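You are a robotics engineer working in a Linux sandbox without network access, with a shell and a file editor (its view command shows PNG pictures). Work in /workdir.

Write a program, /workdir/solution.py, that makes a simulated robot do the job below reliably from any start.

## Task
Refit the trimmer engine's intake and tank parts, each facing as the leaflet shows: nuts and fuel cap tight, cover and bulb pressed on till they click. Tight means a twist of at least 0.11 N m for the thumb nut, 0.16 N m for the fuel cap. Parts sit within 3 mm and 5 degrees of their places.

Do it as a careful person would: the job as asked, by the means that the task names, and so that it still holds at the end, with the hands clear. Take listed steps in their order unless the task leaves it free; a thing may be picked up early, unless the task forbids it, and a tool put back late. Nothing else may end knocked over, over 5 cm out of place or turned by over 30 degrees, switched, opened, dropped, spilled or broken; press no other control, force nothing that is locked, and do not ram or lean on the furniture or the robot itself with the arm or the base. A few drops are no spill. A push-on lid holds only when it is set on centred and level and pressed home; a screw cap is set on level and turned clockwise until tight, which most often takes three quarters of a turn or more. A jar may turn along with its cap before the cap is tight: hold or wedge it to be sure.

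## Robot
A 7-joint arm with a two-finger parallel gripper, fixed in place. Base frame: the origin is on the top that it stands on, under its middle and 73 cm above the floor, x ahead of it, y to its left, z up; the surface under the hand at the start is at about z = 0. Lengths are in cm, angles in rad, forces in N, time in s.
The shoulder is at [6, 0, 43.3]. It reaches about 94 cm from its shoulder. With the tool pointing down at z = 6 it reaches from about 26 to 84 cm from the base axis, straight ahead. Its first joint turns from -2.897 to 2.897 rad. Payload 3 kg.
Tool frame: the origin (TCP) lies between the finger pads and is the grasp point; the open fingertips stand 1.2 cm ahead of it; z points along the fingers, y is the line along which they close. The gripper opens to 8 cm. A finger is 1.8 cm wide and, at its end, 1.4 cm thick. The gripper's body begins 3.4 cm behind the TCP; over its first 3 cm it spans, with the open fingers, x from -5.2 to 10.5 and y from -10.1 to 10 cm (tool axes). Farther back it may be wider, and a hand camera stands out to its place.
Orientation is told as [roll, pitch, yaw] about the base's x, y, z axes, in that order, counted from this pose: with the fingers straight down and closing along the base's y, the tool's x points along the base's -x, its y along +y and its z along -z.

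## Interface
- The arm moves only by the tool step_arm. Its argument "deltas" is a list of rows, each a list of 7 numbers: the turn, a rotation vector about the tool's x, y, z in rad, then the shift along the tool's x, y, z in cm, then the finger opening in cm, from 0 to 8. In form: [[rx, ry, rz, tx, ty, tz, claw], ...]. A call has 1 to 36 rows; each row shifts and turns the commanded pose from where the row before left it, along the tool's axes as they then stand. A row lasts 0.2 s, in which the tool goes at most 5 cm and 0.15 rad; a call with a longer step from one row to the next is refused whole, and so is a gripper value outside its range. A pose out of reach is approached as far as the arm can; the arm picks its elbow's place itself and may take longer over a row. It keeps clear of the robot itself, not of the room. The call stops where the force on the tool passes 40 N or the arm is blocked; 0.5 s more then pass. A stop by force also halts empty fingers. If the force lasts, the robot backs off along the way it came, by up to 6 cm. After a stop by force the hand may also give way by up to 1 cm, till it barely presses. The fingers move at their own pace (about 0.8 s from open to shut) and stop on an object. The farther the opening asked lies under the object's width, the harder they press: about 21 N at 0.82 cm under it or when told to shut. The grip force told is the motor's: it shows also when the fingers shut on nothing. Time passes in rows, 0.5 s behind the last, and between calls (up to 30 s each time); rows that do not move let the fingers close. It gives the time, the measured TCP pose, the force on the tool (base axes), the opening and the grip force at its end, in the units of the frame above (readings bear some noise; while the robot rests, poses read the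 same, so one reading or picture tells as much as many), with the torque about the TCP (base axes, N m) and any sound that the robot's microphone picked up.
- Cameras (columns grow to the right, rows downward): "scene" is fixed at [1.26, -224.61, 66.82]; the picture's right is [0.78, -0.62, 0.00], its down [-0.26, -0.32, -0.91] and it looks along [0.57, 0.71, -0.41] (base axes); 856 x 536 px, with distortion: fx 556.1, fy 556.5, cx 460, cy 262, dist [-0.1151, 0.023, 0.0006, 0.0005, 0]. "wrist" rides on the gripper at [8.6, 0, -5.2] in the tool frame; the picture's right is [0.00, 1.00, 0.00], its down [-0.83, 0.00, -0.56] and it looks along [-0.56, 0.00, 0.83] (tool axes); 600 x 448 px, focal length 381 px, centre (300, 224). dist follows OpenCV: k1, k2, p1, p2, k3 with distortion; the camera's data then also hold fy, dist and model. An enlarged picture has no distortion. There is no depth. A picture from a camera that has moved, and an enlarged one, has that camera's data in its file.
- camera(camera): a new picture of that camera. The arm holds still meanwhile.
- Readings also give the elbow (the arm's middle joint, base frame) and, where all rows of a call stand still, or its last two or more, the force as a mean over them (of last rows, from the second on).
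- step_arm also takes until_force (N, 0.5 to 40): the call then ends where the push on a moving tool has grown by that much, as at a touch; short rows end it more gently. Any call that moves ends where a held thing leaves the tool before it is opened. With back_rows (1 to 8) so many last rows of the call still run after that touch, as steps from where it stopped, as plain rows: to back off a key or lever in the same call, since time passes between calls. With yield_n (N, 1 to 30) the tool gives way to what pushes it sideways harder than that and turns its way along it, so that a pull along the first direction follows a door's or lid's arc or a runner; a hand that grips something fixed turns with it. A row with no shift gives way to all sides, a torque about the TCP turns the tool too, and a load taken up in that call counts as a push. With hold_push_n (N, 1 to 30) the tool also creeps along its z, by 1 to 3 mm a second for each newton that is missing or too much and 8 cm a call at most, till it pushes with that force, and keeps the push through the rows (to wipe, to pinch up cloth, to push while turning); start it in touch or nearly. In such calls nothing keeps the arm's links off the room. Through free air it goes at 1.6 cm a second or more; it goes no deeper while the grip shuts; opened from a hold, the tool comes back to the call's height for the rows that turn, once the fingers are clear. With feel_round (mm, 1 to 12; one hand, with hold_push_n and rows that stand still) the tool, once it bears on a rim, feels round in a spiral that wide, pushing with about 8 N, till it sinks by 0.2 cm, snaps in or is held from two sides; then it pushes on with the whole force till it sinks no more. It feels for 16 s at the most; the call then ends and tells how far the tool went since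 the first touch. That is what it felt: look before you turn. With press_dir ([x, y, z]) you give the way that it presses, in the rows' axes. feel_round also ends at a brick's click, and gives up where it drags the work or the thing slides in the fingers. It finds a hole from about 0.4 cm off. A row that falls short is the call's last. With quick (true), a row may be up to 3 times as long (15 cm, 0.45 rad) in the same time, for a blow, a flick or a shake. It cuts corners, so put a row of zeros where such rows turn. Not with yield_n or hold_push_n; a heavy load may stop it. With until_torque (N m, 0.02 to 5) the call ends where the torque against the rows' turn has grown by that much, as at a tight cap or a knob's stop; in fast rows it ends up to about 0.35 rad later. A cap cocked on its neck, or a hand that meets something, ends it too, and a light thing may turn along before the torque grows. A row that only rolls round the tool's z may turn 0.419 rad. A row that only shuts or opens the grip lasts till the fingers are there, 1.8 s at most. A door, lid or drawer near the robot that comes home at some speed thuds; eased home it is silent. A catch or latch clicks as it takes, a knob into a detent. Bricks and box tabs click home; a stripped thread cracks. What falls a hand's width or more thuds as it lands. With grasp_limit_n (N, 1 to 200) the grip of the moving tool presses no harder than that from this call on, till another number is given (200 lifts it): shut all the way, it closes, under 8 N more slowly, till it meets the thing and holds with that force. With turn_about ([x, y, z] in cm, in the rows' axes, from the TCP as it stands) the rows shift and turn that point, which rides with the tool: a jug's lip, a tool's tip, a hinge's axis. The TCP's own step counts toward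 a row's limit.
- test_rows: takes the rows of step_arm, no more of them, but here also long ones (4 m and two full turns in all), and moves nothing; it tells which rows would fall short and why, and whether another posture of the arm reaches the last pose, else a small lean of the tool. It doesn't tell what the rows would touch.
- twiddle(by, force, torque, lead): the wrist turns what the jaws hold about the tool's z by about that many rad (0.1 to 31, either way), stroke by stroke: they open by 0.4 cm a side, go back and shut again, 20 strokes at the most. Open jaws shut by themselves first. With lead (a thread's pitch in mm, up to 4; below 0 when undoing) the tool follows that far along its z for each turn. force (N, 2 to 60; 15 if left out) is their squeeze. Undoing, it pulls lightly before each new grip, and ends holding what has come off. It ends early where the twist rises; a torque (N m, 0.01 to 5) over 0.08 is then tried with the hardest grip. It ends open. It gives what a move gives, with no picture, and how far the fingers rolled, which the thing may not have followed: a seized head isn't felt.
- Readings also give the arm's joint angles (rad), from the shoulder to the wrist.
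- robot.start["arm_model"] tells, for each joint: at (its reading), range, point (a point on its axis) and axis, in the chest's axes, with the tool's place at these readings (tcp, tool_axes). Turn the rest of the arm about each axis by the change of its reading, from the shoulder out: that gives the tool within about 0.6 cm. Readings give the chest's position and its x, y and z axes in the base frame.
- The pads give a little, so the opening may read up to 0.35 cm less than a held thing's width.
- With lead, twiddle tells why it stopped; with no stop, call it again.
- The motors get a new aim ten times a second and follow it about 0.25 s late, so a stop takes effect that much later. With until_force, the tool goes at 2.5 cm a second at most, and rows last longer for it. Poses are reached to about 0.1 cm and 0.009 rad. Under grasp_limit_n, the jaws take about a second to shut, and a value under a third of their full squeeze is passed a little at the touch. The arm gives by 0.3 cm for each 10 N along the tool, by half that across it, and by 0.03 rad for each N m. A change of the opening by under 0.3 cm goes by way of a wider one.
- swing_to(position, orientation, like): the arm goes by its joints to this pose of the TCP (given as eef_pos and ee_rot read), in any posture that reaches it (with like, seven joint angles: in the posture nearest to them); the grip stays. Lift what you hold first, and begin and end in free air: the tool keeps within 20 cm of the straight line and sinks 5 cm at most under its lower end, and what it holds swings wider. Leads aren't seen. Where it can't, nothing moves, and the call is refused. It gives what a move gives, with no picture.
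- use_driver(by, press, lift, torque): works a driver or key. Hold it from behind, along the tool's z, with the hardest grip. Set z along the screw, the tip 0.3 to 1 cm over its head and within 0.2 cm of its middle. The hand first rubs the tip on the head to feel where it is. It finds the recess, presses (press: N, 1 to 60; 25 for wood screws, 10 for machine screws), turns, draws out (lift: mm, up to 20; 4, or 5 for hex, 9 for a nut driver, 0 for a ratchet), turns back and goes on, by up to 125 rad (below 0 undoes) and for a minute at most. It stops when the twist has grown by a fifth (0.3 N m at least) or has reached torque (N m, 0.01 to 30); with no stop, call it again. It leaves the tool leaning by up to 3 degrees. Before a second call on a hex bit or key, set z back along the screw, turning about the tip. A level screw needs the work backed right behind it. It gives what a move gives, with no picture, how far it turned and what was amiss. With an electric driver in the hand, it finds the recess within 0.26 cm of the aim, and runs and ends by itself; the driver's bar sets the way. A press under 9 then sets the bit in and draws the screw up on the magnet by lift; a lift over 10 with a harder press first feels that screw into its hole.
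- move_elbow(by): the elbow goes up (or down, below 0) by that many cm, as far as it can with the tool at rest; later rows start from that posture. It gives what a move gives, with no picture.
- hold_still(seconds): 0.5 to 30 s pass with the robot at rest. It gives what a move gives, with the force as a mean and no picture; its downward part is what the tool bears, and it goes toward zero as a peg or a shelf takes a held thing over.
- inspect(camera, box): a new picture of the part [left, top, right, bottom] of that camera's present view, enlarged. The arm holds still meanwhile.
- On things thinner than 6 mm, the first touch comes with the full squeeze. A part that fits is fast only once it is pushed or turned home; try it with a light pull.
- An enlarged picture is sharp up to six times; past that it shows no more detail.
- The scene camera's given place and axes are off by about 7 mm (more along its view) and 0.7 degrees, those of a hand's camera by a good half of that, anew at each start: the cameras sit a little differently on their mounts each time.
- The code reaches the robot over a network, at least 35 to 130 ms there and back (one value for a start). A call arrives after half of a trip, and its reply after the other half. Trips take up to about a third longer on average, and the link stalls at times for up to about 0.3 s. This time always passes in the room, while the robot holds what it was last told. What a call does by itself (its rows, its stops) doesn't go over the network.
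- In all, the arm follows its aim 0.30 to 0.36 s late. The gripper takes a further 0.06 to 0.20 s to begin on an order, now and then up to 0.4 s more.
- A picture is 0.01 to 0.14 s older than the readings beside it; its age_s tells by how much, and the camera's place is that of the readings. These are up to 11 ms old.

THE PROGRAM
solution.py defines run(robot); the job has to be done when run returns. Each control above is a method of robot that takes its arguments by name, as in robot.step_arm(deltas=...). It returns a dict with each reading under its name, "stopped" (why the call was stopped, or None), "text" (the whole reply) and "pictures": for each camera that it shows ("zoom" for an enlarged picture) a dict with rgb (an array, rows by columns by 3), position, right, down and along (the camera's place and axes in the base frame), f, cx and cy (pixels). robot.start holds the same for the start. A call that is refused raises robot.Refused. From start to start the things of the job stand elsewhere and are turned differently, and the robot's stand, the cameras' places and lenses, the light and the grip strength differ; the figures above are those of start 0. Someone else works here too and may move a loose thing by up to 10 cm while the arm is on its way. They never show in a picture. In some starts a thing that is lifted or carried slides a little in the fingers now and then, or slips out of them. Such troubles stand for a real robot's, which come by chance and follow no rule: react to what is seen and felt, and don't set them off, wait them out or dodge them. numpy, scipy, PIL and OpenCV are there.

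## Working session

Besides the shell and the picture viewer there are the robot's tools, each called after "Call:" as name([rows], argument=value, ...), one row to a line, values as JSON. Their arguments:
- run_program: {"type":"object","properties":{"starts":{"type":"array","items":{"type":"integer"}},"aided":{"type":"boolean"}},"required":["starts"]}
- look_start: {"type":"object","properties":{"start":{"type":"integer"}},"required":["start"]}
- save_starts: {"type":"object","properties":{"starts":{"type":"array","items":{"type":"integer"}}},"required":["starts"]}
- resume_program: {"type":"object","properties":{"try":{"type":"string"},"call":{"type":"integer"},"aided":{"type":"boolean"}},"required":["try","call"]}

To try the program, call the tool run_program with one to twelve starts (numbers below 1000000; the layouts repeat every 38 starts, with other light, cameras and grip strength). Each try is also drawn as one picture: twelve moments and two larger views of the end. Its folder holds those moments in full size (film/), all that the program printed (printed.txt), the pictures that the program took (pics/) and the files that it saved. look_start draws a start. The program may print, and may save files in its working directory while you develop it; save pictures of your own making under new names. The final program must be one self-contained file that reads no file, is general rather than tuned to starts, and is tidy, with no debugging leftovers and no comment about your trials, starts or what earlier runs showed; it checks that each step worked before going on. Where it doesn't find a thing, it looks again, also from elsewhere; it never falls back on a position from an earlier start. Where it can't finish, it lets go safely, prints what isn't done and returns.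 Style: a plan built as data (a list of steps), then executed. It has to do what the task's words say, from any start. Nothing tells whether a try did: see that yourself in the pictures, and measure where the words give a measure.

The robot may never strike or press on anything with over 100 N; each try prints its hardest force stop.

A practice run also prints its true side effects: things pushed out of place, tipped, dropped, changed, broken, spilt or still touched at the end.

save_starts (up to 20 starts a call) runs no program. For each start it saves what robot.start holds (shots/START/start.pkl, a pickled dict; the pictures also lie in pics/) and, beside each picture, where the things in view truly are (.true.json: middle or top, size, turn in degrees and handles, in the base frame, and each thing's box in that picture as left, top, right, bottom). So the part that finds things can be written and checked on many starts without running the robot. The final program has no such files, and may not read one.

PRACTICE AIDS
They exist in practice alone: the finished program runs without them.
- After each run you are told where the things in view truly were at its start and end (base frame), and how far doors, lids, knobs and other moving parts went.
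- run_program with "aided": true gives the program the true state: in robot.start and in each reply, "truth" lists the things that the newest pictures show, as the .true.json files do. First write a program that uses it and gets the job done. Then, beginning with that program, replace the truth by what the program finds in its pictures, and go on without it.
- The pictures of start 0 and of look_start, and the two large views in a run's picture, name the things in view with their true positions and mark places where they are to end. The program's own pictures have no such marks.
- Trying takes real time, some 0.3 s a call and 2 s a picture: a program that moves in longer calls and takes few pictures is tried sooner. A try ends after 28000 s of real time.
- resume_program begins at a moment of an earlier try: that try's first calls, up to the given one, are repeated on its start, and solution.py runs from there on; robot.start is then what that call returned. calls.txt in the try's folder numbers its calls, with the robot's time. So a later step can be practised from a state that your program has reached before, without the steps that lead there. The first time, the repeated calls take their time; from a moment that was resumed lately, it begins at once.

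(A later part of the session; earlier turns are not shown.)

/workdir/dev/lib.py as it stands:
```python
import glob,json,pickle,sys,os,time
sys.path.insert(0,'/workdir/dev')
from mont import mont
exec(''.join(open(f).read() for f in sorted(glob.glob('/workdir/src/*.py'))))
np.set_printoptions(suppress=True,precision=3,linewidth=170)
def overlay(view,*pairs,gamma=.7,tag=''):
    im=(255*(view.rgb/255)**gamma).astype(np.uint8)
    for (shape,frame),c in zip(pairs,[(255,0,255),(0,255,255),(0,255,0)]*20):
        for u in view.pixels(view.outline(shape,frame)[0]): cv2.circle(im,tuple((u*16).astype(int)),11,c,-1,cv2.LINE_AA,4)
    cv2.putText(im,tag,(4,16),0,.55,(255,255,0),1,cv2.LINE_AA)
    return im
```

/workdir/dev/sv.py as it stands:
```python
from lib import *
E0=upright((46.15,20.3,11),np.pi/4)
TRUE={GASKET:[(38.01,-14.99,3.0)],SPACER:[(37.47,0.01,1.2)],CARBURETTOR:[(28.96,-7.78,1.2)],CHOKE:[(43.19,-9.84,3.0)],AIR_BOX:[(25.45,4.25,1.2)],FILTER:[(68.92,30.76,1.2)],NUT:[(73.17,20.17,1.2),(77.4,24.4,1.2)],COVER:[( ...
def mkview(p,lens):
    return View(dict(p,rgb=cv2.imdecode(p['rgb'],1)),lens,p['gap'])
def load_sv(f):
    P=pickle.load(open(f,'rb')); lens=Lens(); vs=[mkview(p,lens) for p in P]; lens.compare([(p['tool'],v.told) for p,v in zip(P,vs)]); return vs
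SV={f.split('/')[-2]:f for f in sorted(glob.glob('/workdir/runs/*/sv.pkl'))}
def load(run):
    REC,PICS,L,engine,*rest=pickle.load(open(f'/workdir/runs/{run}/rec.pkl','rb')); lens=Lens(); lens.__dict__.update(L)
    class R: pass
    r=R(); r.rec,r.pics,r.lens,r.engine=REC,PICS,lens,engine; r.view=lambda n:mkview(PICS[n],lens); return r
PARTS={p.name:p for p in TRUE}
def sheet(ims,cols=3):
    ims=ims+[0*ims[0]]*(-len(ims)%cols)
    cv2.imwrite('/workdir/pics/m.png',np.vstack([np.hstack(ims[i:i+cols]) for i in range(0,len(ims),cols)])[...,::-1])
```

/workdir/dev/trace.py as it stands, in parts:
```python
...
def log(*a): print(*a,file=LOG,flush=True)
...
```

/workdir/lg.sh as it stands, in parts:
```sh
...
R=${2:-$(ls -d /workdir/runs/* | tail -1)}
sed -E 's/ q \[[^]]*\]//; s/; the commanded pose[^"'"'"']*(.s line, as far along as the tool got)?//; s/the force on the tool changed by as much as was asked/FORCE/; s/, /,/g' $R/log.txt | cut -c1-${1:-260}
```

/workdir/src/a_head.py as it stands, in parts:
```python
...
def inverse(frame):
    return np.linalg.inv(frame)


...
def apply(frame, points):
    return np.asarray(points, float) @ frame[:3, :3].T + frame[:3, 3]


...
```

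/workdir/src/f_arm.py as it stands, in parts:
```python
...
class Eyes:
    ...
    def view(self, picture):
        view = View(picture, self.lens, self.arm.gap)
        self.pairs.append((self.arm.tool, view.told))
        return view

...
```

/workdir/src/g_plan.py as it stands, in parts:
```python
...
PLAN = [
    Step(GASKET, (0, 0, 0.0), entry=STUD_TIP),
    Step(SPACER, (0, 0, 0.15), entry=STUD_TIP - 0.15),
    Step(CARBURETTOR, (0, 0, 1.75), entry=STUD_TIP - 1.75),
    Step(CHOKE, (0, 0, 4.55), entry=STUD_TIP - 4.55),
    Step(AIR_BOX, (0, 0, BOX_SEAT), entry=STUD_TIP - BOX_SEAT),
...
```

```bash
cd /workdir && grep -n "STEP\|TROUBLE" runs/028_start24/log.txt | head -20; awk '/STEP thumb/{n++} n==2' runs/028_start24/log.txt | sed -E 's/ q \[[^]]*\]//; s/; the commanded pose[^"'"'"']*//; s/, /,/g' | cut -c1-200 | sed -n '25,130p'
```

```text
16:STEP intake gasket
71:STEP spacer block
102:STEP carburettor
133:STEP choke plate
163:STEP air box
193:STEP thumb nut
293:STEP thumb nut
705:TROUBLE screw_home thumb nut it does not get tight
711:STEP thumb nut
741:TROUBLE take thumb nut it is not to be seen
746:STEP thumb nut
777:TROUBLE take thumb nut it is not to be seen
782:STEP thumb nut
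812:TROUBLE take thumb nut it is not to be seen
817:STEP thumb nut
848:TROUBLE take thumb nut it is not to be seen
853:TROUBLE carry_out thumb nut the thumb nut could not be fitted
    . 525.2 [44.74,18.91,19.35] [-0.004,-0.004,-2.646] F [0.27,0.07,0.14] T [0.0,-0.02,0.04] g 2.52 0.0 
    . 526.8 [44.74,18.9,19.35] [-0.004,-0.004,-2.646] F [0.02,-0.38,0.03] T [-0.02,0.0,0.03] g 1.53 22.3 
    . 532.4 [44.77,18.86,19.27] [-0.002,-0.002,-1.164] F [-1.5,-0.5,3.1] T [-0.03,0.06,0.0] g 1.53 21.7 
    . 533.9 [44.77,18.86,19.17] [-0.002,-0.002,-1.164] F [0.06,0.07,0.27] T [0.0,0.0,0.0] g 2.55 0.1 
    . 542.1 [44.82,18.84,19.17] [-0.002,0.002,-2.642] F [-0.1,-0.6,-0.2] T [0.0,0.0,-0.02] g 2.55 0.1 
    . 543.1 [44.82,18.84,19.18] [-0.002,0.002,-2.644] F [0.0,-0.12,0.14] T [-0.02,0.01,-0.02] g 2.55 0.1 
    . 544.4 [44.79,18.9,19.18] [-0.003,0.0,-2.644] F [-0.95,1.59,-0.01] T [0.02,0.01,0.01] g 1.46 22.3 
    . 550.9 [44.73,18.92,19.14] [-0.002,-0.002,-1.161] F [3.0,4.2,-4.0] T [-0.07,-0.01,0.0] g 1.46 22.3 
    . 553.6 [44.76,18.93,19.01] [-0.002,-0.002,-1.161] F [-0.01,-0.03,-0.05] T [0.03,0.0,0.0] g 2.48 0.0 
    . 561.6 [44.73,18.88,19.19] [0.005,-0.004,-2.648] F [-0.6,-0.5,0.5] T [0.01,-0.05,0.02] g 2.48 0.1 
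    . 562.6 [44.73,18.88,19.2] [0.005,-0.004,-2.649] F [0.29,0.09,0.08] T [0.02,-0.02,-0.03] g 2.48 0.1 
    . 563.9 [44.73,18.88,19.2] [0.005,-0.004,-2.641] F [0.14,0.44,0.29] T [-0.02,0.0,-0.01] g 1.53 22.2 
    . 569.5 [44.77,18.86,19.14] [0.005,-0.002,-1.157] F [-0.4,0.1,-0.2] T [-0.01,-0.02,0.0] g 1.53 21.9 
    . 570.8 [44.78,18.87,19.14] [0.0,0.005,-1.157] F [-0.19,0.08,0.03] T [-0.01,-0.02,-0.01] g 2.51 0.1 
    . 578.8 [44.76,18.88,19.14] [0.002,0.003,-2.646] F [0.2,0.4,-0.7] T [0.0,-0.01,-0.03] g 2.51 0.0 
    . 579.8 [44.76,18.88,19.14] [0.002,0.003,-2.648] F [0.14,0.01,-0.18] T [0.0,-0.01,0.02] g 2.51 0.1 
    . 581.1 [44.75,18.89,19.14] [0.002,0.003,-2.648] F [-0.14,0.43,0.47] T [-0.01,0.03,0.01] g 1.51 22.1 
    . 586.7 [44.78,18.86,19.09] [-0.001,0.002,-1.164] F [0.7,0.7,0.4] T [0.02,-0.07,0.04] g 1.51 21.5 
    . 588.0 [44.78,18.86,19.09] [-0.001,0.002,-1.164] F [-0.12,0.04,0.22] T [0.01,0.0,-0.01] g 2.5 0.1 
    . 596.0 [44.76,18.9,18.99] [0.004,-0.002,-2.646] F [0.3,0.1,0.2] T [0.0,0.01,0.01] g 2.5 0.2 
    . 596.9 [44.77,18.9,19.0] [0.004,-0.002,-2.646] F [-0.3,-0.04,0.26] T [0.0,0.02,-0.01] g 2.5 0.0 
    . 598.5 [44.77,18.91,19.0] [0.004,-0.002,-2.646] F [0.14,0.24,0.01] T [0.0,0.02,0.0] g 1.46 22.0 
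    . 604.0 [44.76,18.9,18.94] [0.002,0.0,-1.157] F [0.6,0.3,0.3] T [-0.03,0.01,0.02] g 1.46 21.9 
    . 605.4 [44.76,18.9,18.94] [0.002,0.0,-1.157] F [0.22,-0.04,0.03] T [0.03,0.0,-0.01] g 2.49 0.0 
    . 613.4 [44.78,18.85,19.0] [0.0,-0.002,-2.644] F [0.4,0.1,-0.1] T [0.02,0.01,-0.04] g 2.49 0.0 
    . 614.3 [44.78,18.86,19.01] [0.0,-0.002,-2.644] F [0.03,-0.01,0.44] T [-0.01,-0.01,0.06] g 2.49 0.0 
    . 615.7 [44.76,18.89,19.01] [0.0,-0.002,-2.644] F [-0.28,1.17,0.03] T [0.02,0.01,0.0] g 1.53 22.3 
    . 621.2 [44.76,18.89,18.95] [0.0,0.002,-1.16] F [0.4,-0.4,-0.5] T [0.01,-0.02,0.01] g 1.53 21.8 
    . 622.6 [44.76,18.89,18.94] [0.0,0.002,-1.162] F [0.16,-0.08,-0.05] T [0.02,0.02,0.01] g 2.51 0.0 
    . 630.6 [44.8,18.88,18.98] [0.002,0.0,-2.637] F [1.2,0.3,0.0] T [0.0,-0.02,-0.02] g 2.51 0.0 
    . 631.5 [44.81,18.88,18.98] [0.002,0.0,-2.639] F [-0.06,-0.15,0.23] T [0.0,0.0,-0.01] g 2.51 0.1 
    . 633.1 [44.79,18.9,18.98] [0.002,0.0,-2.639] F [-0.45,0.78,0.13] T [0.05,0.04,-0.01] g 1.49 22.2 
    . 638.6 [44.79,18.86,18.93] [-0.002,0.004,-1.157] F [0.5,-1.1,0.0] T [-0.01,-0.07,0.04] g 1.5 22.7 
    . 640.0 [44.79,18.86,18.92] [-0.002,0.004,-1.157] F [0.06,-0.18,0.04] T [0.0,0.01,-0.02] g 2.47 0.0 
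    . 648.0 [44.74,18.94,18.87] [-0.005,-0.003,-2.646] F [-0.1,-0.2,-0.3] T [-0.03,-0.04,-0.03] g 2.47 0.0 
    . 648.9 [44.74,18.94,18.88] [-0.005,-0.003,-2.648] F [-0.15,0.03,-0.04] T [0.04,0.01,-0.04] g 2.47 0.1 
    . 650.5 [44.77,18.89,18.87] [-0.004,-0.003,-2.648] F [0.92,-1.73,0.05] T [-0.05,-0.03,0.01] g 1.52 21.7 
    . 655.8 [44.79,18.85,18.82] [0.0,-0.002,-0.676] F [0.2,0.1,0.4] T [0.03,0.03,-0.02] g 1.52 22.0 ['stopped in row 23: the torque grew by the amount asked']
    . 657.3 [44.78,18.85,18.82] [0.0,-0.002,-0.669] F [0.29,-0.21,0.01] T [-0.02,-0.01,-0.01] g 2.51 0.0 
    . 663.7 [44.69,18.88,18.79] [0.002,0.002,2.838] F [0.06,-0.08,0.18] T [0.01,0.01,0.03] g 2.51 0.1 
    . 665.2 [44.7,18.9,18.8] [0.002,0.002,2.846] F [0.17,0.54,0.23] T [0.0,-0.06,0.04] g 1.51 21.4 
    . 666.4 [44.74,18.89,18.8] [0.001,0.0,2.794] F [-0.7,1.6,-0.9] T [-0.03,-0.02,0.05] g 1.51 21.3 
    . 667.7 [44.75,18.88,18.79] [0.002,0.0,2.744] F [-0.8,0.0,-0.2] T [0.05,-0.02,0.0] g 1.49 21.7 
    . 668.9 [44.75,18.88,18.79] [0.0,0.0,2.695] F [-0.6,0.3,0.2] T [0.0,0.05,-0.02] g 1.48 22.0 
    . 670.9 [44.73,18.89,18.8] [0.0,0.0,2.644] F [1.2,1.2,-4.0] T [0.06,0.03,-0.01] g 1.49 21.9 
    . 672.1 [44.73,18.89,18.81] [0.0,-0.002,2.597] F [-0.2,0.2,0.2] T [-0.02,0.05,0.12] g 1.49 21.9 
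    . 673.3 [44.74,18.89,18.81] [0.0,-0.002,2.55] F [-0.8,2.2,-2.6] T [0.05,-0.06,0.14] g 1.49 21.8 
    . 674.4 [44.75,18.88,18.81] [0.0,-0.004,2.498] F [0.7,1.1,-5.2] T [0.05,-0.04,0.14] g 1.49 21.7 
    . 675.6 [44.75,18.88,18.81] [0.0,-0.004,2.452] F [0.4,0.0,-0.1] T [-0.03,0.05,0.14] g 1.49 22.0 
    . 676.7 [44.74,18.89,18.81] [0.0,-0.003,2.4] F [2.4,1.8,-0.3] T [0.01,0.06,0.11] g 1.49 21.8 
    . 677.9 [44.73,18.9,18.82] [-0.002,-0.004,2.348] F [-0.4,0.4,0.0] T [0.01,0.0,0.17] g 1.5 21.9 
    . 679.0 [44.73,18.9,18.83] [-0.002,-0.005,2.297] F [0.5,1.1,0.0] T [0.02,-0.05,0.12] g 1.51 22.6 
    . 680.2 [44.76,18.87,18.83] [-0.002,-0.006,2.248] F [-2.3,1.9,0.3] T [0.0,-0.05,0.12] g 1.53 21.7 
    . 681.4 [44.77,18.85,18.83] [-0.002,-0.006,2.199] F [1.2,-0.7,-0.1] T [0.02,0.01,0.12] g 1.53 21.5 
    . 682.5 [44.77,18.85,18.84] [-0.002,-0.004,2.145] F [0.1,0.0,0.0] T [-0.03,0.04,0.09] g 1.53 21.4 
    . 683.7 [44.77,18.85,18.85] [0.0,-0.004,2.1] F [0.1,0.0,-0.2] T [0.0,-0.02,0.04] g 1.53 21.8 
    . 685.8 [44.76,18.87,18.85] [0.0,-0.005,2.042] F [-2.0,-1.1,3.7] T [-0.03,0.02,0.03] g 1.53 21.9 
    . 687.0 [44.76,18.87,18.85] [0.0,-0.005,1.991] F [0.7,-0.7,-0.1] T [-0.01,0.02,0.05] g 1.53 22.2 
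    . 688.1 [44.77,18.85,18.85] [0.0,-0.005,1.944] F [0.7,-0.8,0.2] T [-0.03,0.03,0.02] g 1.52 22.5 
    . 689.3 [44.75,18.88,18.85] [0.0,-0.004,1.895] F [0.0,0.6,-0.2] T [-0.04,0.0,0.02] g 1.51 21.8 
    . 690.4 [44.75,18.89,18.85] [0.0,-0.003,1.848] F [-0.8,0.5,0.9] T [-0.01,-0.02,0.0] g 1.5 22.1 
    . 691.6 [44.75,18.89,18.85] [0.0,-0.005,1.799] F [-0.4,-0.1,1.0] T [-0.01,0.02,0.14] g 1.5 21.9 
    . 692.8 [44.75,18.88,18.85] [0.0,-0.005,1.749] F [0.3,-1.7,-0.6] T [0.03,0.03,0.09] g 1.5 22.0 
    . 693.9 [44.75,18.89,18.85] [0.0,-0.005,1.7] F [0.5,-0.5,1.3] T [0.03,0.01,0.12] g 1.51 21.7 
    . 695.1 [44.76,18.89,18.84] [0.002,-0.004,1.649] F [-3.7,-1.0,0.2] T [-0.02,-0.03,0.12] g 1.52 22.3 
DID tighten thumb nut False 
    . 696.8 [44.75,18.89,18.84] [0.002,-0.004,1.648] F [-0.03,-0.2,-0.2] T [0.0,0.03,0.0] g 2.52 0.1 
    . 701.0 [44.71,18.95,18.84] [-0.002,-0.003,-2.639] F [0.03,0.07,0.09] T [0.01,0.01,-0.01] g 2.52 0.2 
    . 702.4 [44.76,18.88,18.83] [0.0,-0.003,-2.639] F [0.9,-1.8,-0.09] T [0.03,-0.05,-0.01] g 1.48 21.7 
    . 703.2 [44.76,18.88,18.83] [0.0,-0.002,-2.649] F [1.0,-0.8,0.3] T [0.02,-0.01,0.02] g 1.51 21.7 ['stopped in row 2: the torque grew by the amount asked']
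    . 704.6 [44.76,18.88,18.82] [0.0,-0.003,-2.642] F [-0.06,-0.26,-0.2] T [0.01,0.0,-0.01] g 2.48 0.1 
    . 707.0 [44.75,18.92,18.79] [0.0,-0.004,2.847] F [0.26,0.18,0.22] T [0.0,-0.01,-0.01] g 2.48 0.1 
    . 708.5 [44.74,18.88,18.78] [0.0,-0.004,2.847] F [-0.47,-1.23,0.08] T [-0.01,0.0,0.08] g 1.52 22.4 
    . 709.7 [44.75,18.88,18.78] [0.0,-0.003,2.798] F [0.4,-0.6,0.1] T [0.0,-0.01,0.14] g 1.51 21.6 
    . 710.9 [44.75,18.88,18.78] [0.0,-0.004,2.744] F [0.0,-0.3,-0.3] T [0.0,0.01,0.09] g 1.51 21.9 
    . 712.0 [44.75,18.88,18.78] [0.0,-0.004,2.699] F [0.3,0.5,-0.7] T [0.03,-0.05,0.06] g 1.51 22.4 
    . 714.1 [44.73,18.89,18.79] [0.0,-0.004,2.641] F [-0.9,2.4,-3.4] T [0.0,0.0,0.01] g 1.52 22.0 
    . 715.3 [44.74,18.89,18.8] [0.0,-0.002,2.593] F [-0.2,0.3,0.9] T [0.04,0.0,-0.01] g 1.52 22.0 
    . 716.4 [44.73,18.89,18.81] [0.0,-0.002,2.546] F [-0.5,-0.5,-1.0] T [0.02,0.0,0.01] g 1.48 21.9 
    . 717.6 [44.73,18.9,18.82] [0.0,-0.001,2.494] F [0.9,0.3,0.2] T [0.01,0.0,0.0] g 1.47 21.4 
    . 718.7 [44.73,18.9,18.83] [0.0,-0.001,2.445] F [0.4,1.0,-3.4] T [0.02,-0.03,0.05] g 1.49 21.9 
    . 719.9 [44.73,18.9,18.84] [0.0,-0.002,2.398] F [-0.7,0.2,0.3] T [0.04,0.02,0.11] g 1.49 22.0 
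    . 721.0 [44.76,18.88,18.84] [0.0,-0.003,2.348] F [-3.3,1.2,0.4] T [0.06,0.06,0.18] g 1.49 22.3 
    . 722.2 [44.77,18.87,18.85] [0.0,-0.003,2.299] F [-0.4,-0.2,-0.4] T [0.01,0.03,0.12] g 1.5 21.5 
    . 723.4 [44.77,18.86,18.85] [0.0,-0.003,2.248] F [-0.3,0.7,0.0] T [-0.02,0.0,0.17] g 1.5 21.9 
    . 724.5 [44.77,18.86,18.86] [0.0,-0.004,2.197] F [0.3,0.1,1.1] T [0.0,0.02,0.11] g 1.51 21.9 
    . 725.7 [44.76,18.88,18.87] [0.002,-0.003,2.15] F [-1.2,-2.2,0.3] T [-0.01,0.02,0.09] g 1.54 22.2 
    . 726.8 [44.75,18.91,18.87] [0.004,0.004,2.096] F [-2.3,-2.4,-0.3] T [0.01,0.05,0.07] g 1.54 21.6 
    . 728.0 [44.75,18.89,18.87] [0.0,0.003,2.049] F [-1.1,-1.0,0.0] T [0.07,0.01,0.09] g 1.54 22.1 
    . 729.1 [44.75,18.9,18.87] [0.0,0.004,1.998] F [-3.3,1.0,1.2] T [0.02,0.01,0.08] g 1.49 22.0 
    . 730.4 [44.77,18.87,18.87] [0.0,0.001,1.948] F [-2.8,1.2,0.4] T [-0.03,0.01,0.05] g 1.48 22.1 
    . 731.5 [44.77,18.84,18.88] [0.0,0.001,1.897] F [0.0,0.2,-3.1] T [-0.02,0.03,0.02] g 1.48 22.2 
    . 732.7 [44.78,18.83,18.88] [0.0,0.0,1.845] F [0.1,0.3,-0.1] T [-0.02,0.01,-0.04] g 1.47 21.6 
    . 733.9 [44.76,18.86,18.88] [0.0,0.002,1.798] F [3.1,-2.6,-1.1] T [0.03,-0.03,0.01] g 1.47 21.8 
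    . 735.0 [44.76,18.89,18.88] [0.0,0.002,1.751] F [0.7,-0.8,-3.3] T [0.01,0.02,0.1] g 1.47 22.4 
    . 736.1 [44.77,18.87,18.88] [0.0,0.002,1.698] F [-0.1,0.6,-3.3] T [-0.04,0.02,0.15] g 1.47 22.7 
    . 737.3 [44.77,18.87,18.89] [0.0,0.002,1.647] F [0.3,0.0,-3.4] T [0.01,0.02,0.18] g 1.48 22.0 
DID tighten thumb nut False 
    . 739.8 [44.77,18.87,18.88] [0.0,0.002,1.647] F [0.11,-0.06,-0.55] T [-0.02,0.02,0.02] g 2.48 0.1 
    . 744.0 [44.8,18.88,18.84] [0.002,0.005,-2.644] F [-0.16,0.0,-0.13] T [0.02,0.02,0.02] g 2.48 0.1 
    . 745.3 [44.8,18.89,18.84] [0.002,0.005,-2.644] F [-0.06,0.15,0.17] T [-0.03,0.02,-0.03] g 1.49 21.9 
    . 746.3 [44.8,18.89,18.84] [0.0,0.005,-2.677] F [-0.2,-0.7,0.3] T [0.07,0.03,-0.08] g 1.5 21.6 ['stopped in row 2: the torque grew by the amount asked']
    . 747.6 [44.8,18.89,18.84] [0.0,0.005,-2.674] F [0.0,-0.21,-0.07] T [0.0,0.03,0.03] g 2.47 0.0 
    . 750.0 [44.89,18.93,18.83] [0.0,0.005,2.847] F [0.12,-0.07,0.38] T [0.01,0.0,0.0] g 2.47 0.1 
    . 751.5 [44.86,18.86,18.9] [0.002,0.005,2.847] F [-0.56,-2.09,-0.08] T [0.06,-0.01,0.09] g 1.48 21.8 
    . 752.7 [44.86,18.86,18.9] [0.0,0.005,2.803] F [0.4,-1.1,0.1] T [0.0,0.06,0.11] g 1.49 21.7 
```

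View /workdir/runs/028_start20/film.png

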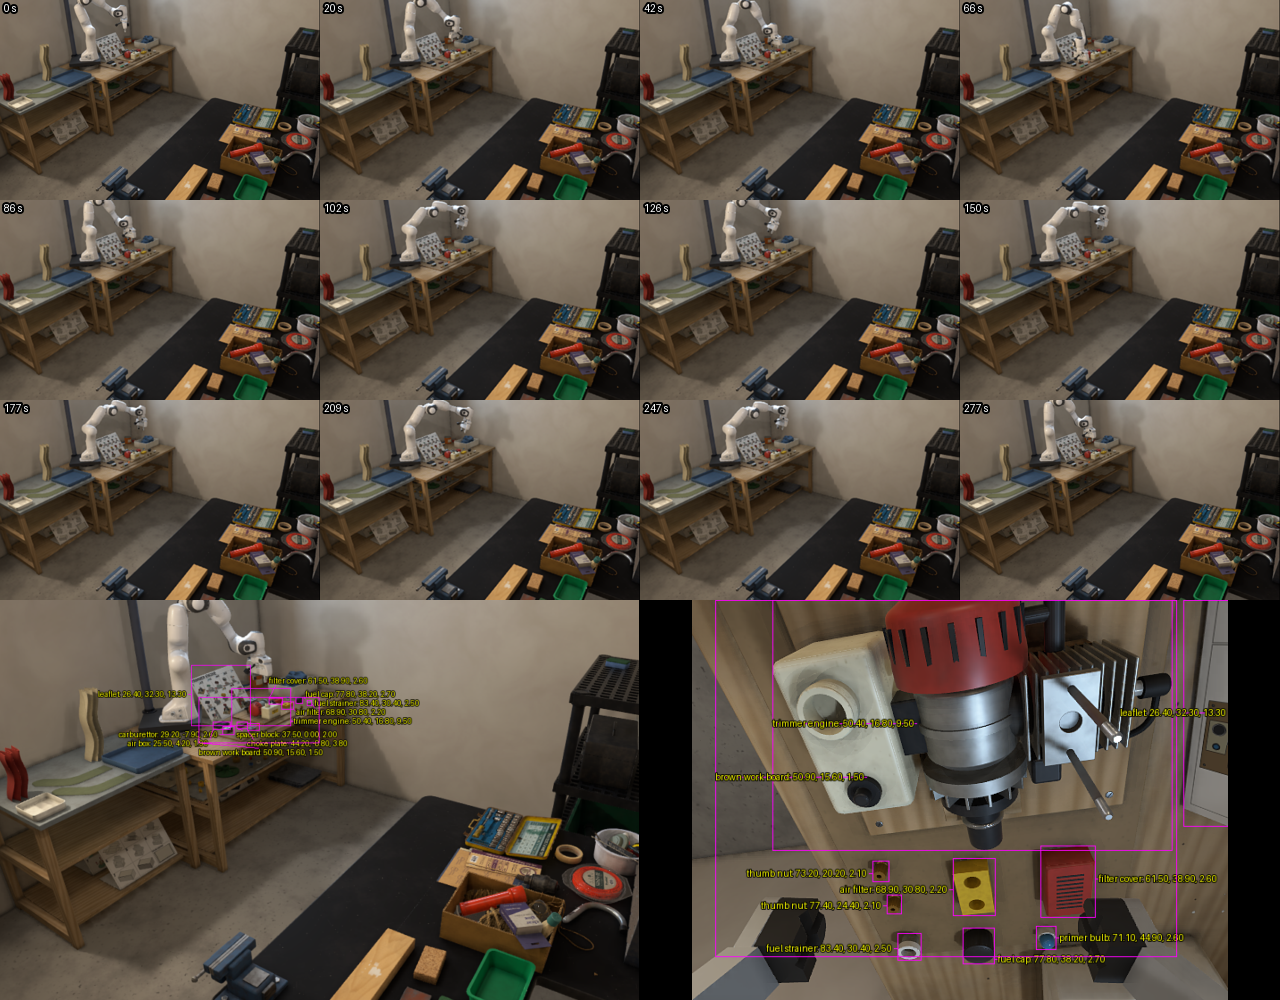

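```bash
cd /workdir && cat > dev/tw.py <<'E'
import glob,re,sys,numpy as np
for f in sorted(glob.glob('/workdir/runs/'+sys.argv[1]+'/log.txt')):
    L=open(f).read().split('\n'); out=[]; G=[]
    for i,l in enumerate(L):
        if l.startswith('DID tighten'):
            T=[];j=i-1
            while L[j].startswith('    .'):
                m=re.search(r'T \[(.*?)\] g (\S+) (\S+)',L[j])
                if float(m[3])<3: break
                T.append(float(m[1].split(',')[2])); G.append(float(m[3])); j-=1
            T=T[::-1]; out.append(f"{l.split()[3]} n={len(T)} max={max(T):.2f} m3={np.convolve(T,np.ones(3)/3,'valid').max():.2f}")
    print(f.split('/')[-2],round(np.median(G),1) if G else '',' | '.join(out[:5]))
E
python3 dev/tw.py '02[5-8]*'
```

```text
025_start0  
025_start3  
025_start4  
025_start5  
026_start10 40.1 nut n=16 max=0.22 m3=0.18 | nut n=12 max=0.22 m3=0.18 | cap n=4 max=0.33 m3=0.30
026_start11 34.1 nut n=21 max=0.21 m3=0.19 | nut n=8 max=0.26 m3=0.21 | cap n=4 max=0.32 m3=0.29
026_start12 44.0 nut n=15 max=0.24 m3=0.20 | nut n=7 max=0.22 m3=0.19 | cap n=4 max=0.31 m3=0.29
026_start13 22.0 nut n=25 max=0.21 m3=0.15 | nut n=25 max=0.18 m3=0.15 | nut n=25 max=0.22 m3=0.16 | nut n=25 max=0.21 m3=0.17 | nut n=25 max=0.16 m3=0.14
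026_start14  
026_start15 38.0 nut n=12 max=0.23 m3=0.18 | nut n=8 max=0.28 m3=0.21 | cap n=4 max=0.30 m3=0.29
026_start16 33.1 nut n=15 max=0.21 m3=0.19 | nut n=8 max=0.22 m3=0.19
026_start3 37.9 nut n=8 max=0.19 m3=0.18 | nut n=8 max=0.27 m3=0.18 | cap n=4 max=0.30 m3=0.28
026_start7 29.9 nut n=13 max=0.22 m3=0.20 | nut n=9 max=0.23 m3=0.18 | cap n=4 max=0.30 m3=0.27
026_start9 40.0 nut n=13 max=0.23 m3=0.18 | nut n=10 max=0.22 m3=0.19 | cap n=4 max=0.31 m3=0.29
027_start10  
027_start11  
027_start15  
027_start3  
027_start4  
027_start5  
028_start17 40.9 nut n=5 max=0.24 m3=0.19 | nut n=8 max=0.21 m3=0.20 | cap n=4 max=0.33 m3=0.28
028_start18 25.1 nut n=12 max=0.21 m3=0.19 | nut n=11 max=0.20 m3=0.18 | cap n=4 max=0.33 m3=0.30
028_start19 27.9 nut n=25 max=0.18 m3=0.16 | nut n=25 max=0.21 m3=0.17 | nut n=6 max=0.20 m3=0.18 | nut n=25 max=0.21 m3=0.16 | cap n=5 max=0.30 m3=0.28
028_start20  
028_start21 41.0 nut n=9 max=0.20 m3=0.18 | nut n=7 max=0.24 m3=0.18 | cap n=4 max=0.30 m3=0.26
028_start22  
028_start23 35.9 nut n=16 max=0.22 m3=0.18 | nut n=10 max=0.24 m3=0.22 | cap n=4 max=0.29 m3=0.27
028_start24 22.0 nut n=25 max=0.18 m3=0.17 | nut n=25 max=0.17 m3=0.14 | nut n=25 max=0.18 m3=0.16 | nut n=25 max=0.13 m3=0.12 | nut n=25 max=0.20 m3=0.14
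028_start25 42.0 nut n=10 max=0.23 m3=0.19 | nut n=8 max=0.20 m3=0.18 | cap n=4 max=0.30 m3=0.27
028_start26 29.9 nut n=20 max=0.20 m3=0.18 | nut n=22 max=0.22 m3=0.19 | cap n=4 max=0.30 m3=0.27
028_start27 26.0 nut n=25 max=0.18 m3=0.16 | nut n=25 max=0.16 m3=0.13 | nut n=25 max=0.19 m3=0.17 | nut n=25 max=0.21 m3=0.17 | cap n=4 max=0.29 m3=0.27
028_start28 40.0 nut n=11 max=0.22 m3=0.19 | nut n=7 max=0.21 m3=0.18 | cap n=5 max=0.30 m3=0.27
```

```bash
cd /workdir && cat dev/show.py; for s in 20 22 26; do echo == $s; grep -B6 -A1 "left the tool" runs/028_start$s/log.txt | sed -E 's/ q \[[^]]*\]//; s/; the commanded pose[^"'"'"']*//; s/, /,/g' | cut -c1-220 | head -9; done; grep "SEE" runs/028_start22/log.txt | grep spacer | tail -12;  grep "SEE" runs/028_start20/log.txt | grep gasket | tail -12
```

```text
from sv import *
# usage: show.py run:pic ... 
ims=[];R={}
for a in sys.argv[1:]:
    run,ns=a.split(':'); r=R.setdefault(run,None) or load(run); R[run]=r
    for n in map(int,ns.split(',')):
        xs=[x for x in r.rec if x[2]==n and x[1] in PARTS]
        ims.append(overlay(r.view(n),*[(PARTS[x[1]].shape,x[4]) for x in xs[-2:]],tag=f'{run[4:]} {n} '+' '.join(f'{x[0]} {x[3]:.2f}' for x in xs[-2:]),gamma=.8))
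sheet(ims)
== 20
    . 75.2 [38.05,-14.92,3.52] [0.0,0.002,0.785] F [0.05,-0.2,-0.03] T [-0.01,-0.03,0.04] g 3.11 41.0 
SEE look_in_hand intake gasket pic 43 0.88 [ 38.028 -14.903   2.989] yaw 45.0 tilt 0.1
SEE look_in_hand intake gasket pic 43 0.86 [ 37.978 -14.951   3.023] yaw 45.0 tilt 0.1
DID look_in_hand   [ 0.021  0.007  0.009 -0.     0.     0.001]
    . 77.4 [38.09,-14.95,5.68] [0.002,0.002,0.785] F [0.02,-0.21,-0.07] T [-0.01,0.03,-0.01] g 3.11 41.0 
DID take intake gasket  
    . 80.3 [42.96,-5.69,23.64] [0.0,0.005,0.785] F [-0.3,-0.3,0.3] T [0.01,-0.01,0.0] g 0.0 30.1 ['heard: thud','stopped in row 12: the held thing left the tool']
TROUBLE set_on intake gasket a move was cut short (stopped in row 12: the held thing left the tool
    . 81.9 [42.93,-5.89,23.65] [0.0,0.005,0.783] F [-0.05,-0.16,0.05] T [0.0,-0.03,-0.01] g 4.21 0.0 
== 22
    . 124.2 [37.46,-0.01,2.75] [0.002,-0.005,0.791] F [0.05,-0.03,0.04] T [-0.01,-0.01,0.01] g 3.2 33.5 
SEE look_in_hand spacer block pic 46 0.87 [37.451  0.019  1.136] yaw 45.2 tilt 0.0
SEE look_in_hand spacer block pic 46 0.89 [37.465  0.036  1.142] yaw 45.2 tilt 0.7
DID look_in_hand   [ 0.001  0.007  0.004  0.     0.    -0.001]
    . 126.4 [37.43,0.02,4.97] [0.002,-0.005,0.791] F [0.06,-0.03,-0.12] T [0.0,-0.01,0.0] g 3.2 32.9 
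DID take spacer block  
    . 130.0 [43.57,14.01,23.46] [0.0,-0.004,0.789] F [0.0,0.4,0.0] T [-0.01,-0.01,-0.01] g 0.0 25.5 ['heard: thud','stopped in row 15: the held thing left the tool']
TROUBLE set_on spacer block a move was cut short (stopped in row 15: the held thing left the tool
    . 131.6 [43.58,13.92,23.48] [0.0,-0.004,0.789] F [0.03,-0.24,0.03] T [0.01,-0.05,0.0] g 4.16 0.1 
== 26
    . 119.7 [37.46,0.01,2.82] [-0.004,-0.002,0.791] F [-0.05,0.3,-0.09] T [0.0,0.02,-0.01] g 3.14 30.3 
SEE look_in_hand spacer block pic 48 0.89 [37.505  0.059  1.149] yaw 45.3 tilt 0.1
SEE look_in_hand spacer block pic 48 0.88 [37.52   0.076  1.13 ] yaw 45.3 tilt 0.4
DID look_in_hand   [ 0.016 -0.006  0.009 -0.     0.    -0.001]
    . 122.1 [37.58,-0.03,5.02] [-0.004,-0.002,0.791] F [-0.11,-0.16,-0.12] T [-0.03,-0.01,0.05] g 3.14 30.6 
DID take spacer block  
    . 125.2 [42.72,8.06,23.52] [-0.005,0.0,0.789] F [-1.2,-0.3,-0.2] T [0.03,-0.01,0.0] g 0.0 23.9 ['heard: thud','stopped in row 12: the held thing left the tool']
TROUBLE set_on spacer block a move was cut short (stopped in row 12: the held thing left the tool
    . 126.9 [42.74,7.9,23.51] [-0.005,0.0,0.789] F [0.19,0.0,-0.04] T [-0.01,-0.05,0.0] g 4.23 0.1 
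SEE spot spacer block pic 95 0.14 [44.953  0.322  1.156] yaw 132.7 tilt 0.0
SEE spot spacer block pic 101 0.21 [47.029 45.092  1.156] yaw 138.3 tilt 0.0
SEE spot spacer block pic 102 0.4 [63.715 41.04   1.153] yaw 135.0 tilt 0.0
SEE spot spacer block pic 111 0.54 [42.392  4.273  1.157] yaw 48.0 tilt 0.0
SEE look_again spacer block pic 112 0.31 [42.454  4.345  1.215] yaw 48.3 tilt 0.0
SEE spot spacer block pic 114 0.48 [42.583  4.182  1.157] yaw 43.6 tilt 0.0
SEE spot spacer block pic 115 0.11 [39.348  1.939  1.156] yaw 25.5 tilt 0.0
SEE spot spacer block pic 121 0.27 [59.522 36.857  1.156] yaw 133.0 tilt 0.0
SEE spot spacer block pic 122 0.28 [61.964 40.95   1.154] yaw 45.0 tilt 0.0
SEE spot spacer block pic 123 0.19 [45.22  48.425  1.156] yaw 73.0 tilt 0.0
SEE spot spacer block pic 132 0.55 [42.409  4.252  1.157] yaw 47.8 tilt 0.0
SEE look_again spacer block pic 133 0.31 [42.685  4.59   1.209] yaw 47.8 tilt 0.0
SEE spot intake gasket pic 166 0.1 [ 38.432 -12.271   2.97 ] yaw 134.0 tilt 0.0
SEE spot intake gasket pic 167 0.33 [ 41.394 -13.855   1.17 ] yaw 53.3 tilt 0.0
SEE spot intake gasket pic 168 0.09 [ 39.269 -15.552   1.169] yaw 19.0 tilt 0.0
SEE spot intake gasket pic 169 0.15 [ 39.191 -11.961   1.169] yaw 134.8 tilt 0.0
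SEE spot intake gasket pic 187 0.14 [ 38.867 -16.612   2.97 ] yaw 64.5 tilt 0.0
SEE spot intake gasket pic 188 0.2 [ 37.674 -10.646   2.969] yaw 135.5 tilt 0.0
SEE spot intake gasket pic 189 0.15 [ 43.609 -17.091   2.969] yaw 137.0 tilt 0.0
SEE spot intake gasket pic 190 0.12 [ 38.517 -17.104   1.17 ] yaw 62.7 tilt 0.0
SEE spot intake gasket pic 191 0.15 [ 43.43  -17.594   1.169] yaw 137.0 tilt 0.0
SEE spot intake gasket pic 192 0.2 [ 37.423 -11.015   1.169] yaw 135.5 tilt 0.0
SEE spot intake gasket pic 195 0.07 [ 36.252 -12.941   2.969] yaw 166.8 tilt 0.0
SEE spot intake gasket pic 196 0.09 [ 37.521 -14.597   1.169] yaw 139.9 tilt 0.0
```

```bash
cd /workdir && cat > dev/dr.py <<'E'
from sv import *
def drops(pat='027_*'):
    for f in sorted(glob.glob(f'/workdir/runs/{pat}/drops.pkl')):
        run=f.split('/')[-2]; r=load(run)
        D=pickle.load(open(f,'rb'))
        for i,d in enumerate(D):
            d['run'],d['r'],d['i'],d['part'],d['first']=run,r,i,PLAN[d['k']].part,D[0]['before']; yield d
if __name__=='__main__':
    D=list(drops())
    print(D[0]['truth'])
    for n,d in enumerate(D):
        t=d['truth']
        print(n,d['run'][9:],d['part'].name,t and (apply(inverse(E0),t['centre']).round(1).tolist(),{k:v for k,v in t.items() if 'tilt' in k or 'tip' in k}),len(d['close']))
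E
python3 dev/dr.py
```

```text
{'name': 'primer bulb', 'centre': [70.9, 33.0, 4.0], 'size': [2.4, 2.3, 2.7], 'yaw': 52.0, 'tilt': 128, 'foot_top_z': [1.8, 6.1]}
0 10 primer bulb ([26.5, -8.5, -7.0], {'tilt': 128}) 4
1 10 intake gasket ([-14.1, -9.5, -9.0], {'tilt': 16}) 5
2 10 fuel strainer ([1.0, -14.7, -0.3], {'tilt': 0}) 5
3 10 thumb nut ([2.7, -3.6, -0.8], {'tilt': 48}) 5
4 10 air filter ([23.6, -8.7, -8.8], {'tilt': 0}) 4
5 10 carburettor ([-19.1, -15.4, -8.4], {'tilt': 0}) 5
6 10 air box ([-5.2, 11.1, -8.9], {'tilt': 162}) 5
7 10 thumb nut ([19.0, -19.3, -8.9], {'tilt': 0}) 4
8 10 choke plate ([-15.5, -13.5, -6.7], {'tilt': 24}) 5
9 11 air filter ([20.9, -7.9, -8.8], {'tilt': 0}) 4
10 11 choke plate ([-20.0, -16.5, -9.0], {'tilt': 0}) 5
11 11 primer bulb ([41.2, -13.3, -9.6], {'tilt': 0}) 0
12 11 thumb nut ([11.5, -10.6, -7.7], {'tilt': 0}) 5
13 11 fuel strainer ([0.3, -22.2, -8.5], {'tilt': 180}) 5
14 11 thumb nut ([21.9, -13.0, -8.9], {'tilt': 180}) 4
15 11 intake gasket ([0.0, -0.0, 0.1], {'tilt': 0}) 5
16 11 spacer block ([-16.4, -12.3, -9.0], {'tilt': 0}) 5
17 11 carburettor ([-28.2, -16.9, -7.3], {'tilt': 129}) 5
18 15 carburettor ([-8.4, 11.3, -8.6], {'tilt': 157}) 4
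19 15 thumb nut ([8.2, -127.0, -83.1], {'tilt': 0}) 0
20 15 air box ([-14.5, 0.8, -8.3], {'tilt': 11}) 3
21 15 intake gasket ([-12.0, -7.4, -8.5], {'tilt': 0}) 5
22 15 spacer block ([-13.9, -8.2, -8.1], {'tilt': 20}) 5
23 15 air filter ([0.1, -0.1, 1.0], {'tilt': 0}) 5
24 15 filter cover ([19.1, 1.5, -8.4], {'tilt': 0}) 4
25 3 carburettor ([-26.6, -10.4, -8.4], {'tilt': 180}) 2
26 3 spacer block ([-15.7, -10.2, -9.0], {'tilt': 0}) 5
27 3 thumb nut ([11.6, -9.6, -7.7], {'tilt': 0}) 5
28 3 thumb nut ([16.7, -14.6, -9.0], {'tilt': 90}) 4
29 3 filter cover ([22.9, 3.0, -8.4], {'tilt': 0}) 4
30 3 fuel strainer ([24.6, -18.3, -8.5], {'tilt': 0}) 4
31 3 primer bulb ([8.8, -11.9, -7.2], {'tilt': 0}) 5
32 3 air box ([-8.1, 5.4, -7.9], {'tilt': 180}) 5
33 4 air filter ([15.5, 1.4, -8.0], {'tilt': 167}) 5
34 4 air box ([-5.4, 11.3, -9.0], {'tilt': 163}) 5
35 4 fuel cap ([30.9, -8.5, -8.3], {'tilt': 0}) 3
36 4 choke plate ([-16.2, -7.5, -8.1], {'tilt': 170}) 4
37 4 primer bulb ([28.3, -10.9, -8.7], {'tilt': 104}) 3
38 4 carburettor ([-22.4, -10.6, -7.7], {'tilt': 155}) 3
39 4 intake gasket ([-26.8, -20.0, -7.9], {'tilt': 0}) 5
40 4 filter cover ([20.0, 3.4, -7.0], {'tilt': 17}) 4
41 5 fuel strainer ([-0.1, -20.8, -8.4], {'tilt': 77}) 5
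42 5 primer bulb ([3.6, -14.2, 0.5], {'tilt': 0}) 5
43 5 choke plate ([-13.9, 2.6, -8.9], {'tilt': 178}) 3
44 5 carburettor ([-16.5, -12.6, -8.4], {'tilt': 0}) 5
45 5 air filter ([16.0, 2.2, -8.8], {'tilt': 180}) 5
46 5 intake gasket ([-11.8, -7.4, -8.5], {'tilt': 0}) 5
47 5 filter cover ([17.2, -1.7, -7.0], {'tilt': 19}) 4
48 5 air box ([-15.7, 0.5, -7.8], {'tilt': 17}) 2
49 5 thumb nut ([13.3, -12.8, -7.7], {'tilt': 0}) 4
```

```bash
cd /workdir/dev && cat > v1.py <<'E'
from dr import *
D=list(drops()); ims=[]
for a in sys.argv[1:]:
    n,js=a.split(':'); d=D[int(n)]
    for j in js:
        v=d['r'].view(d['close'][int(j)])
        ims.append(cv2.resize(overlay(v,tag=f"{n}.{j} {d['part'].name} {d['truth']['tilt']}"),(450,336),interpolation=cv2.INTER_AREA))
sheet(ims,4)
E
python3 v1.py 5:02 25:01 44:1 38:01 17:0 32:02 43:01 13:0 41:1 37:0 28:1
```

```text
(no output)
```

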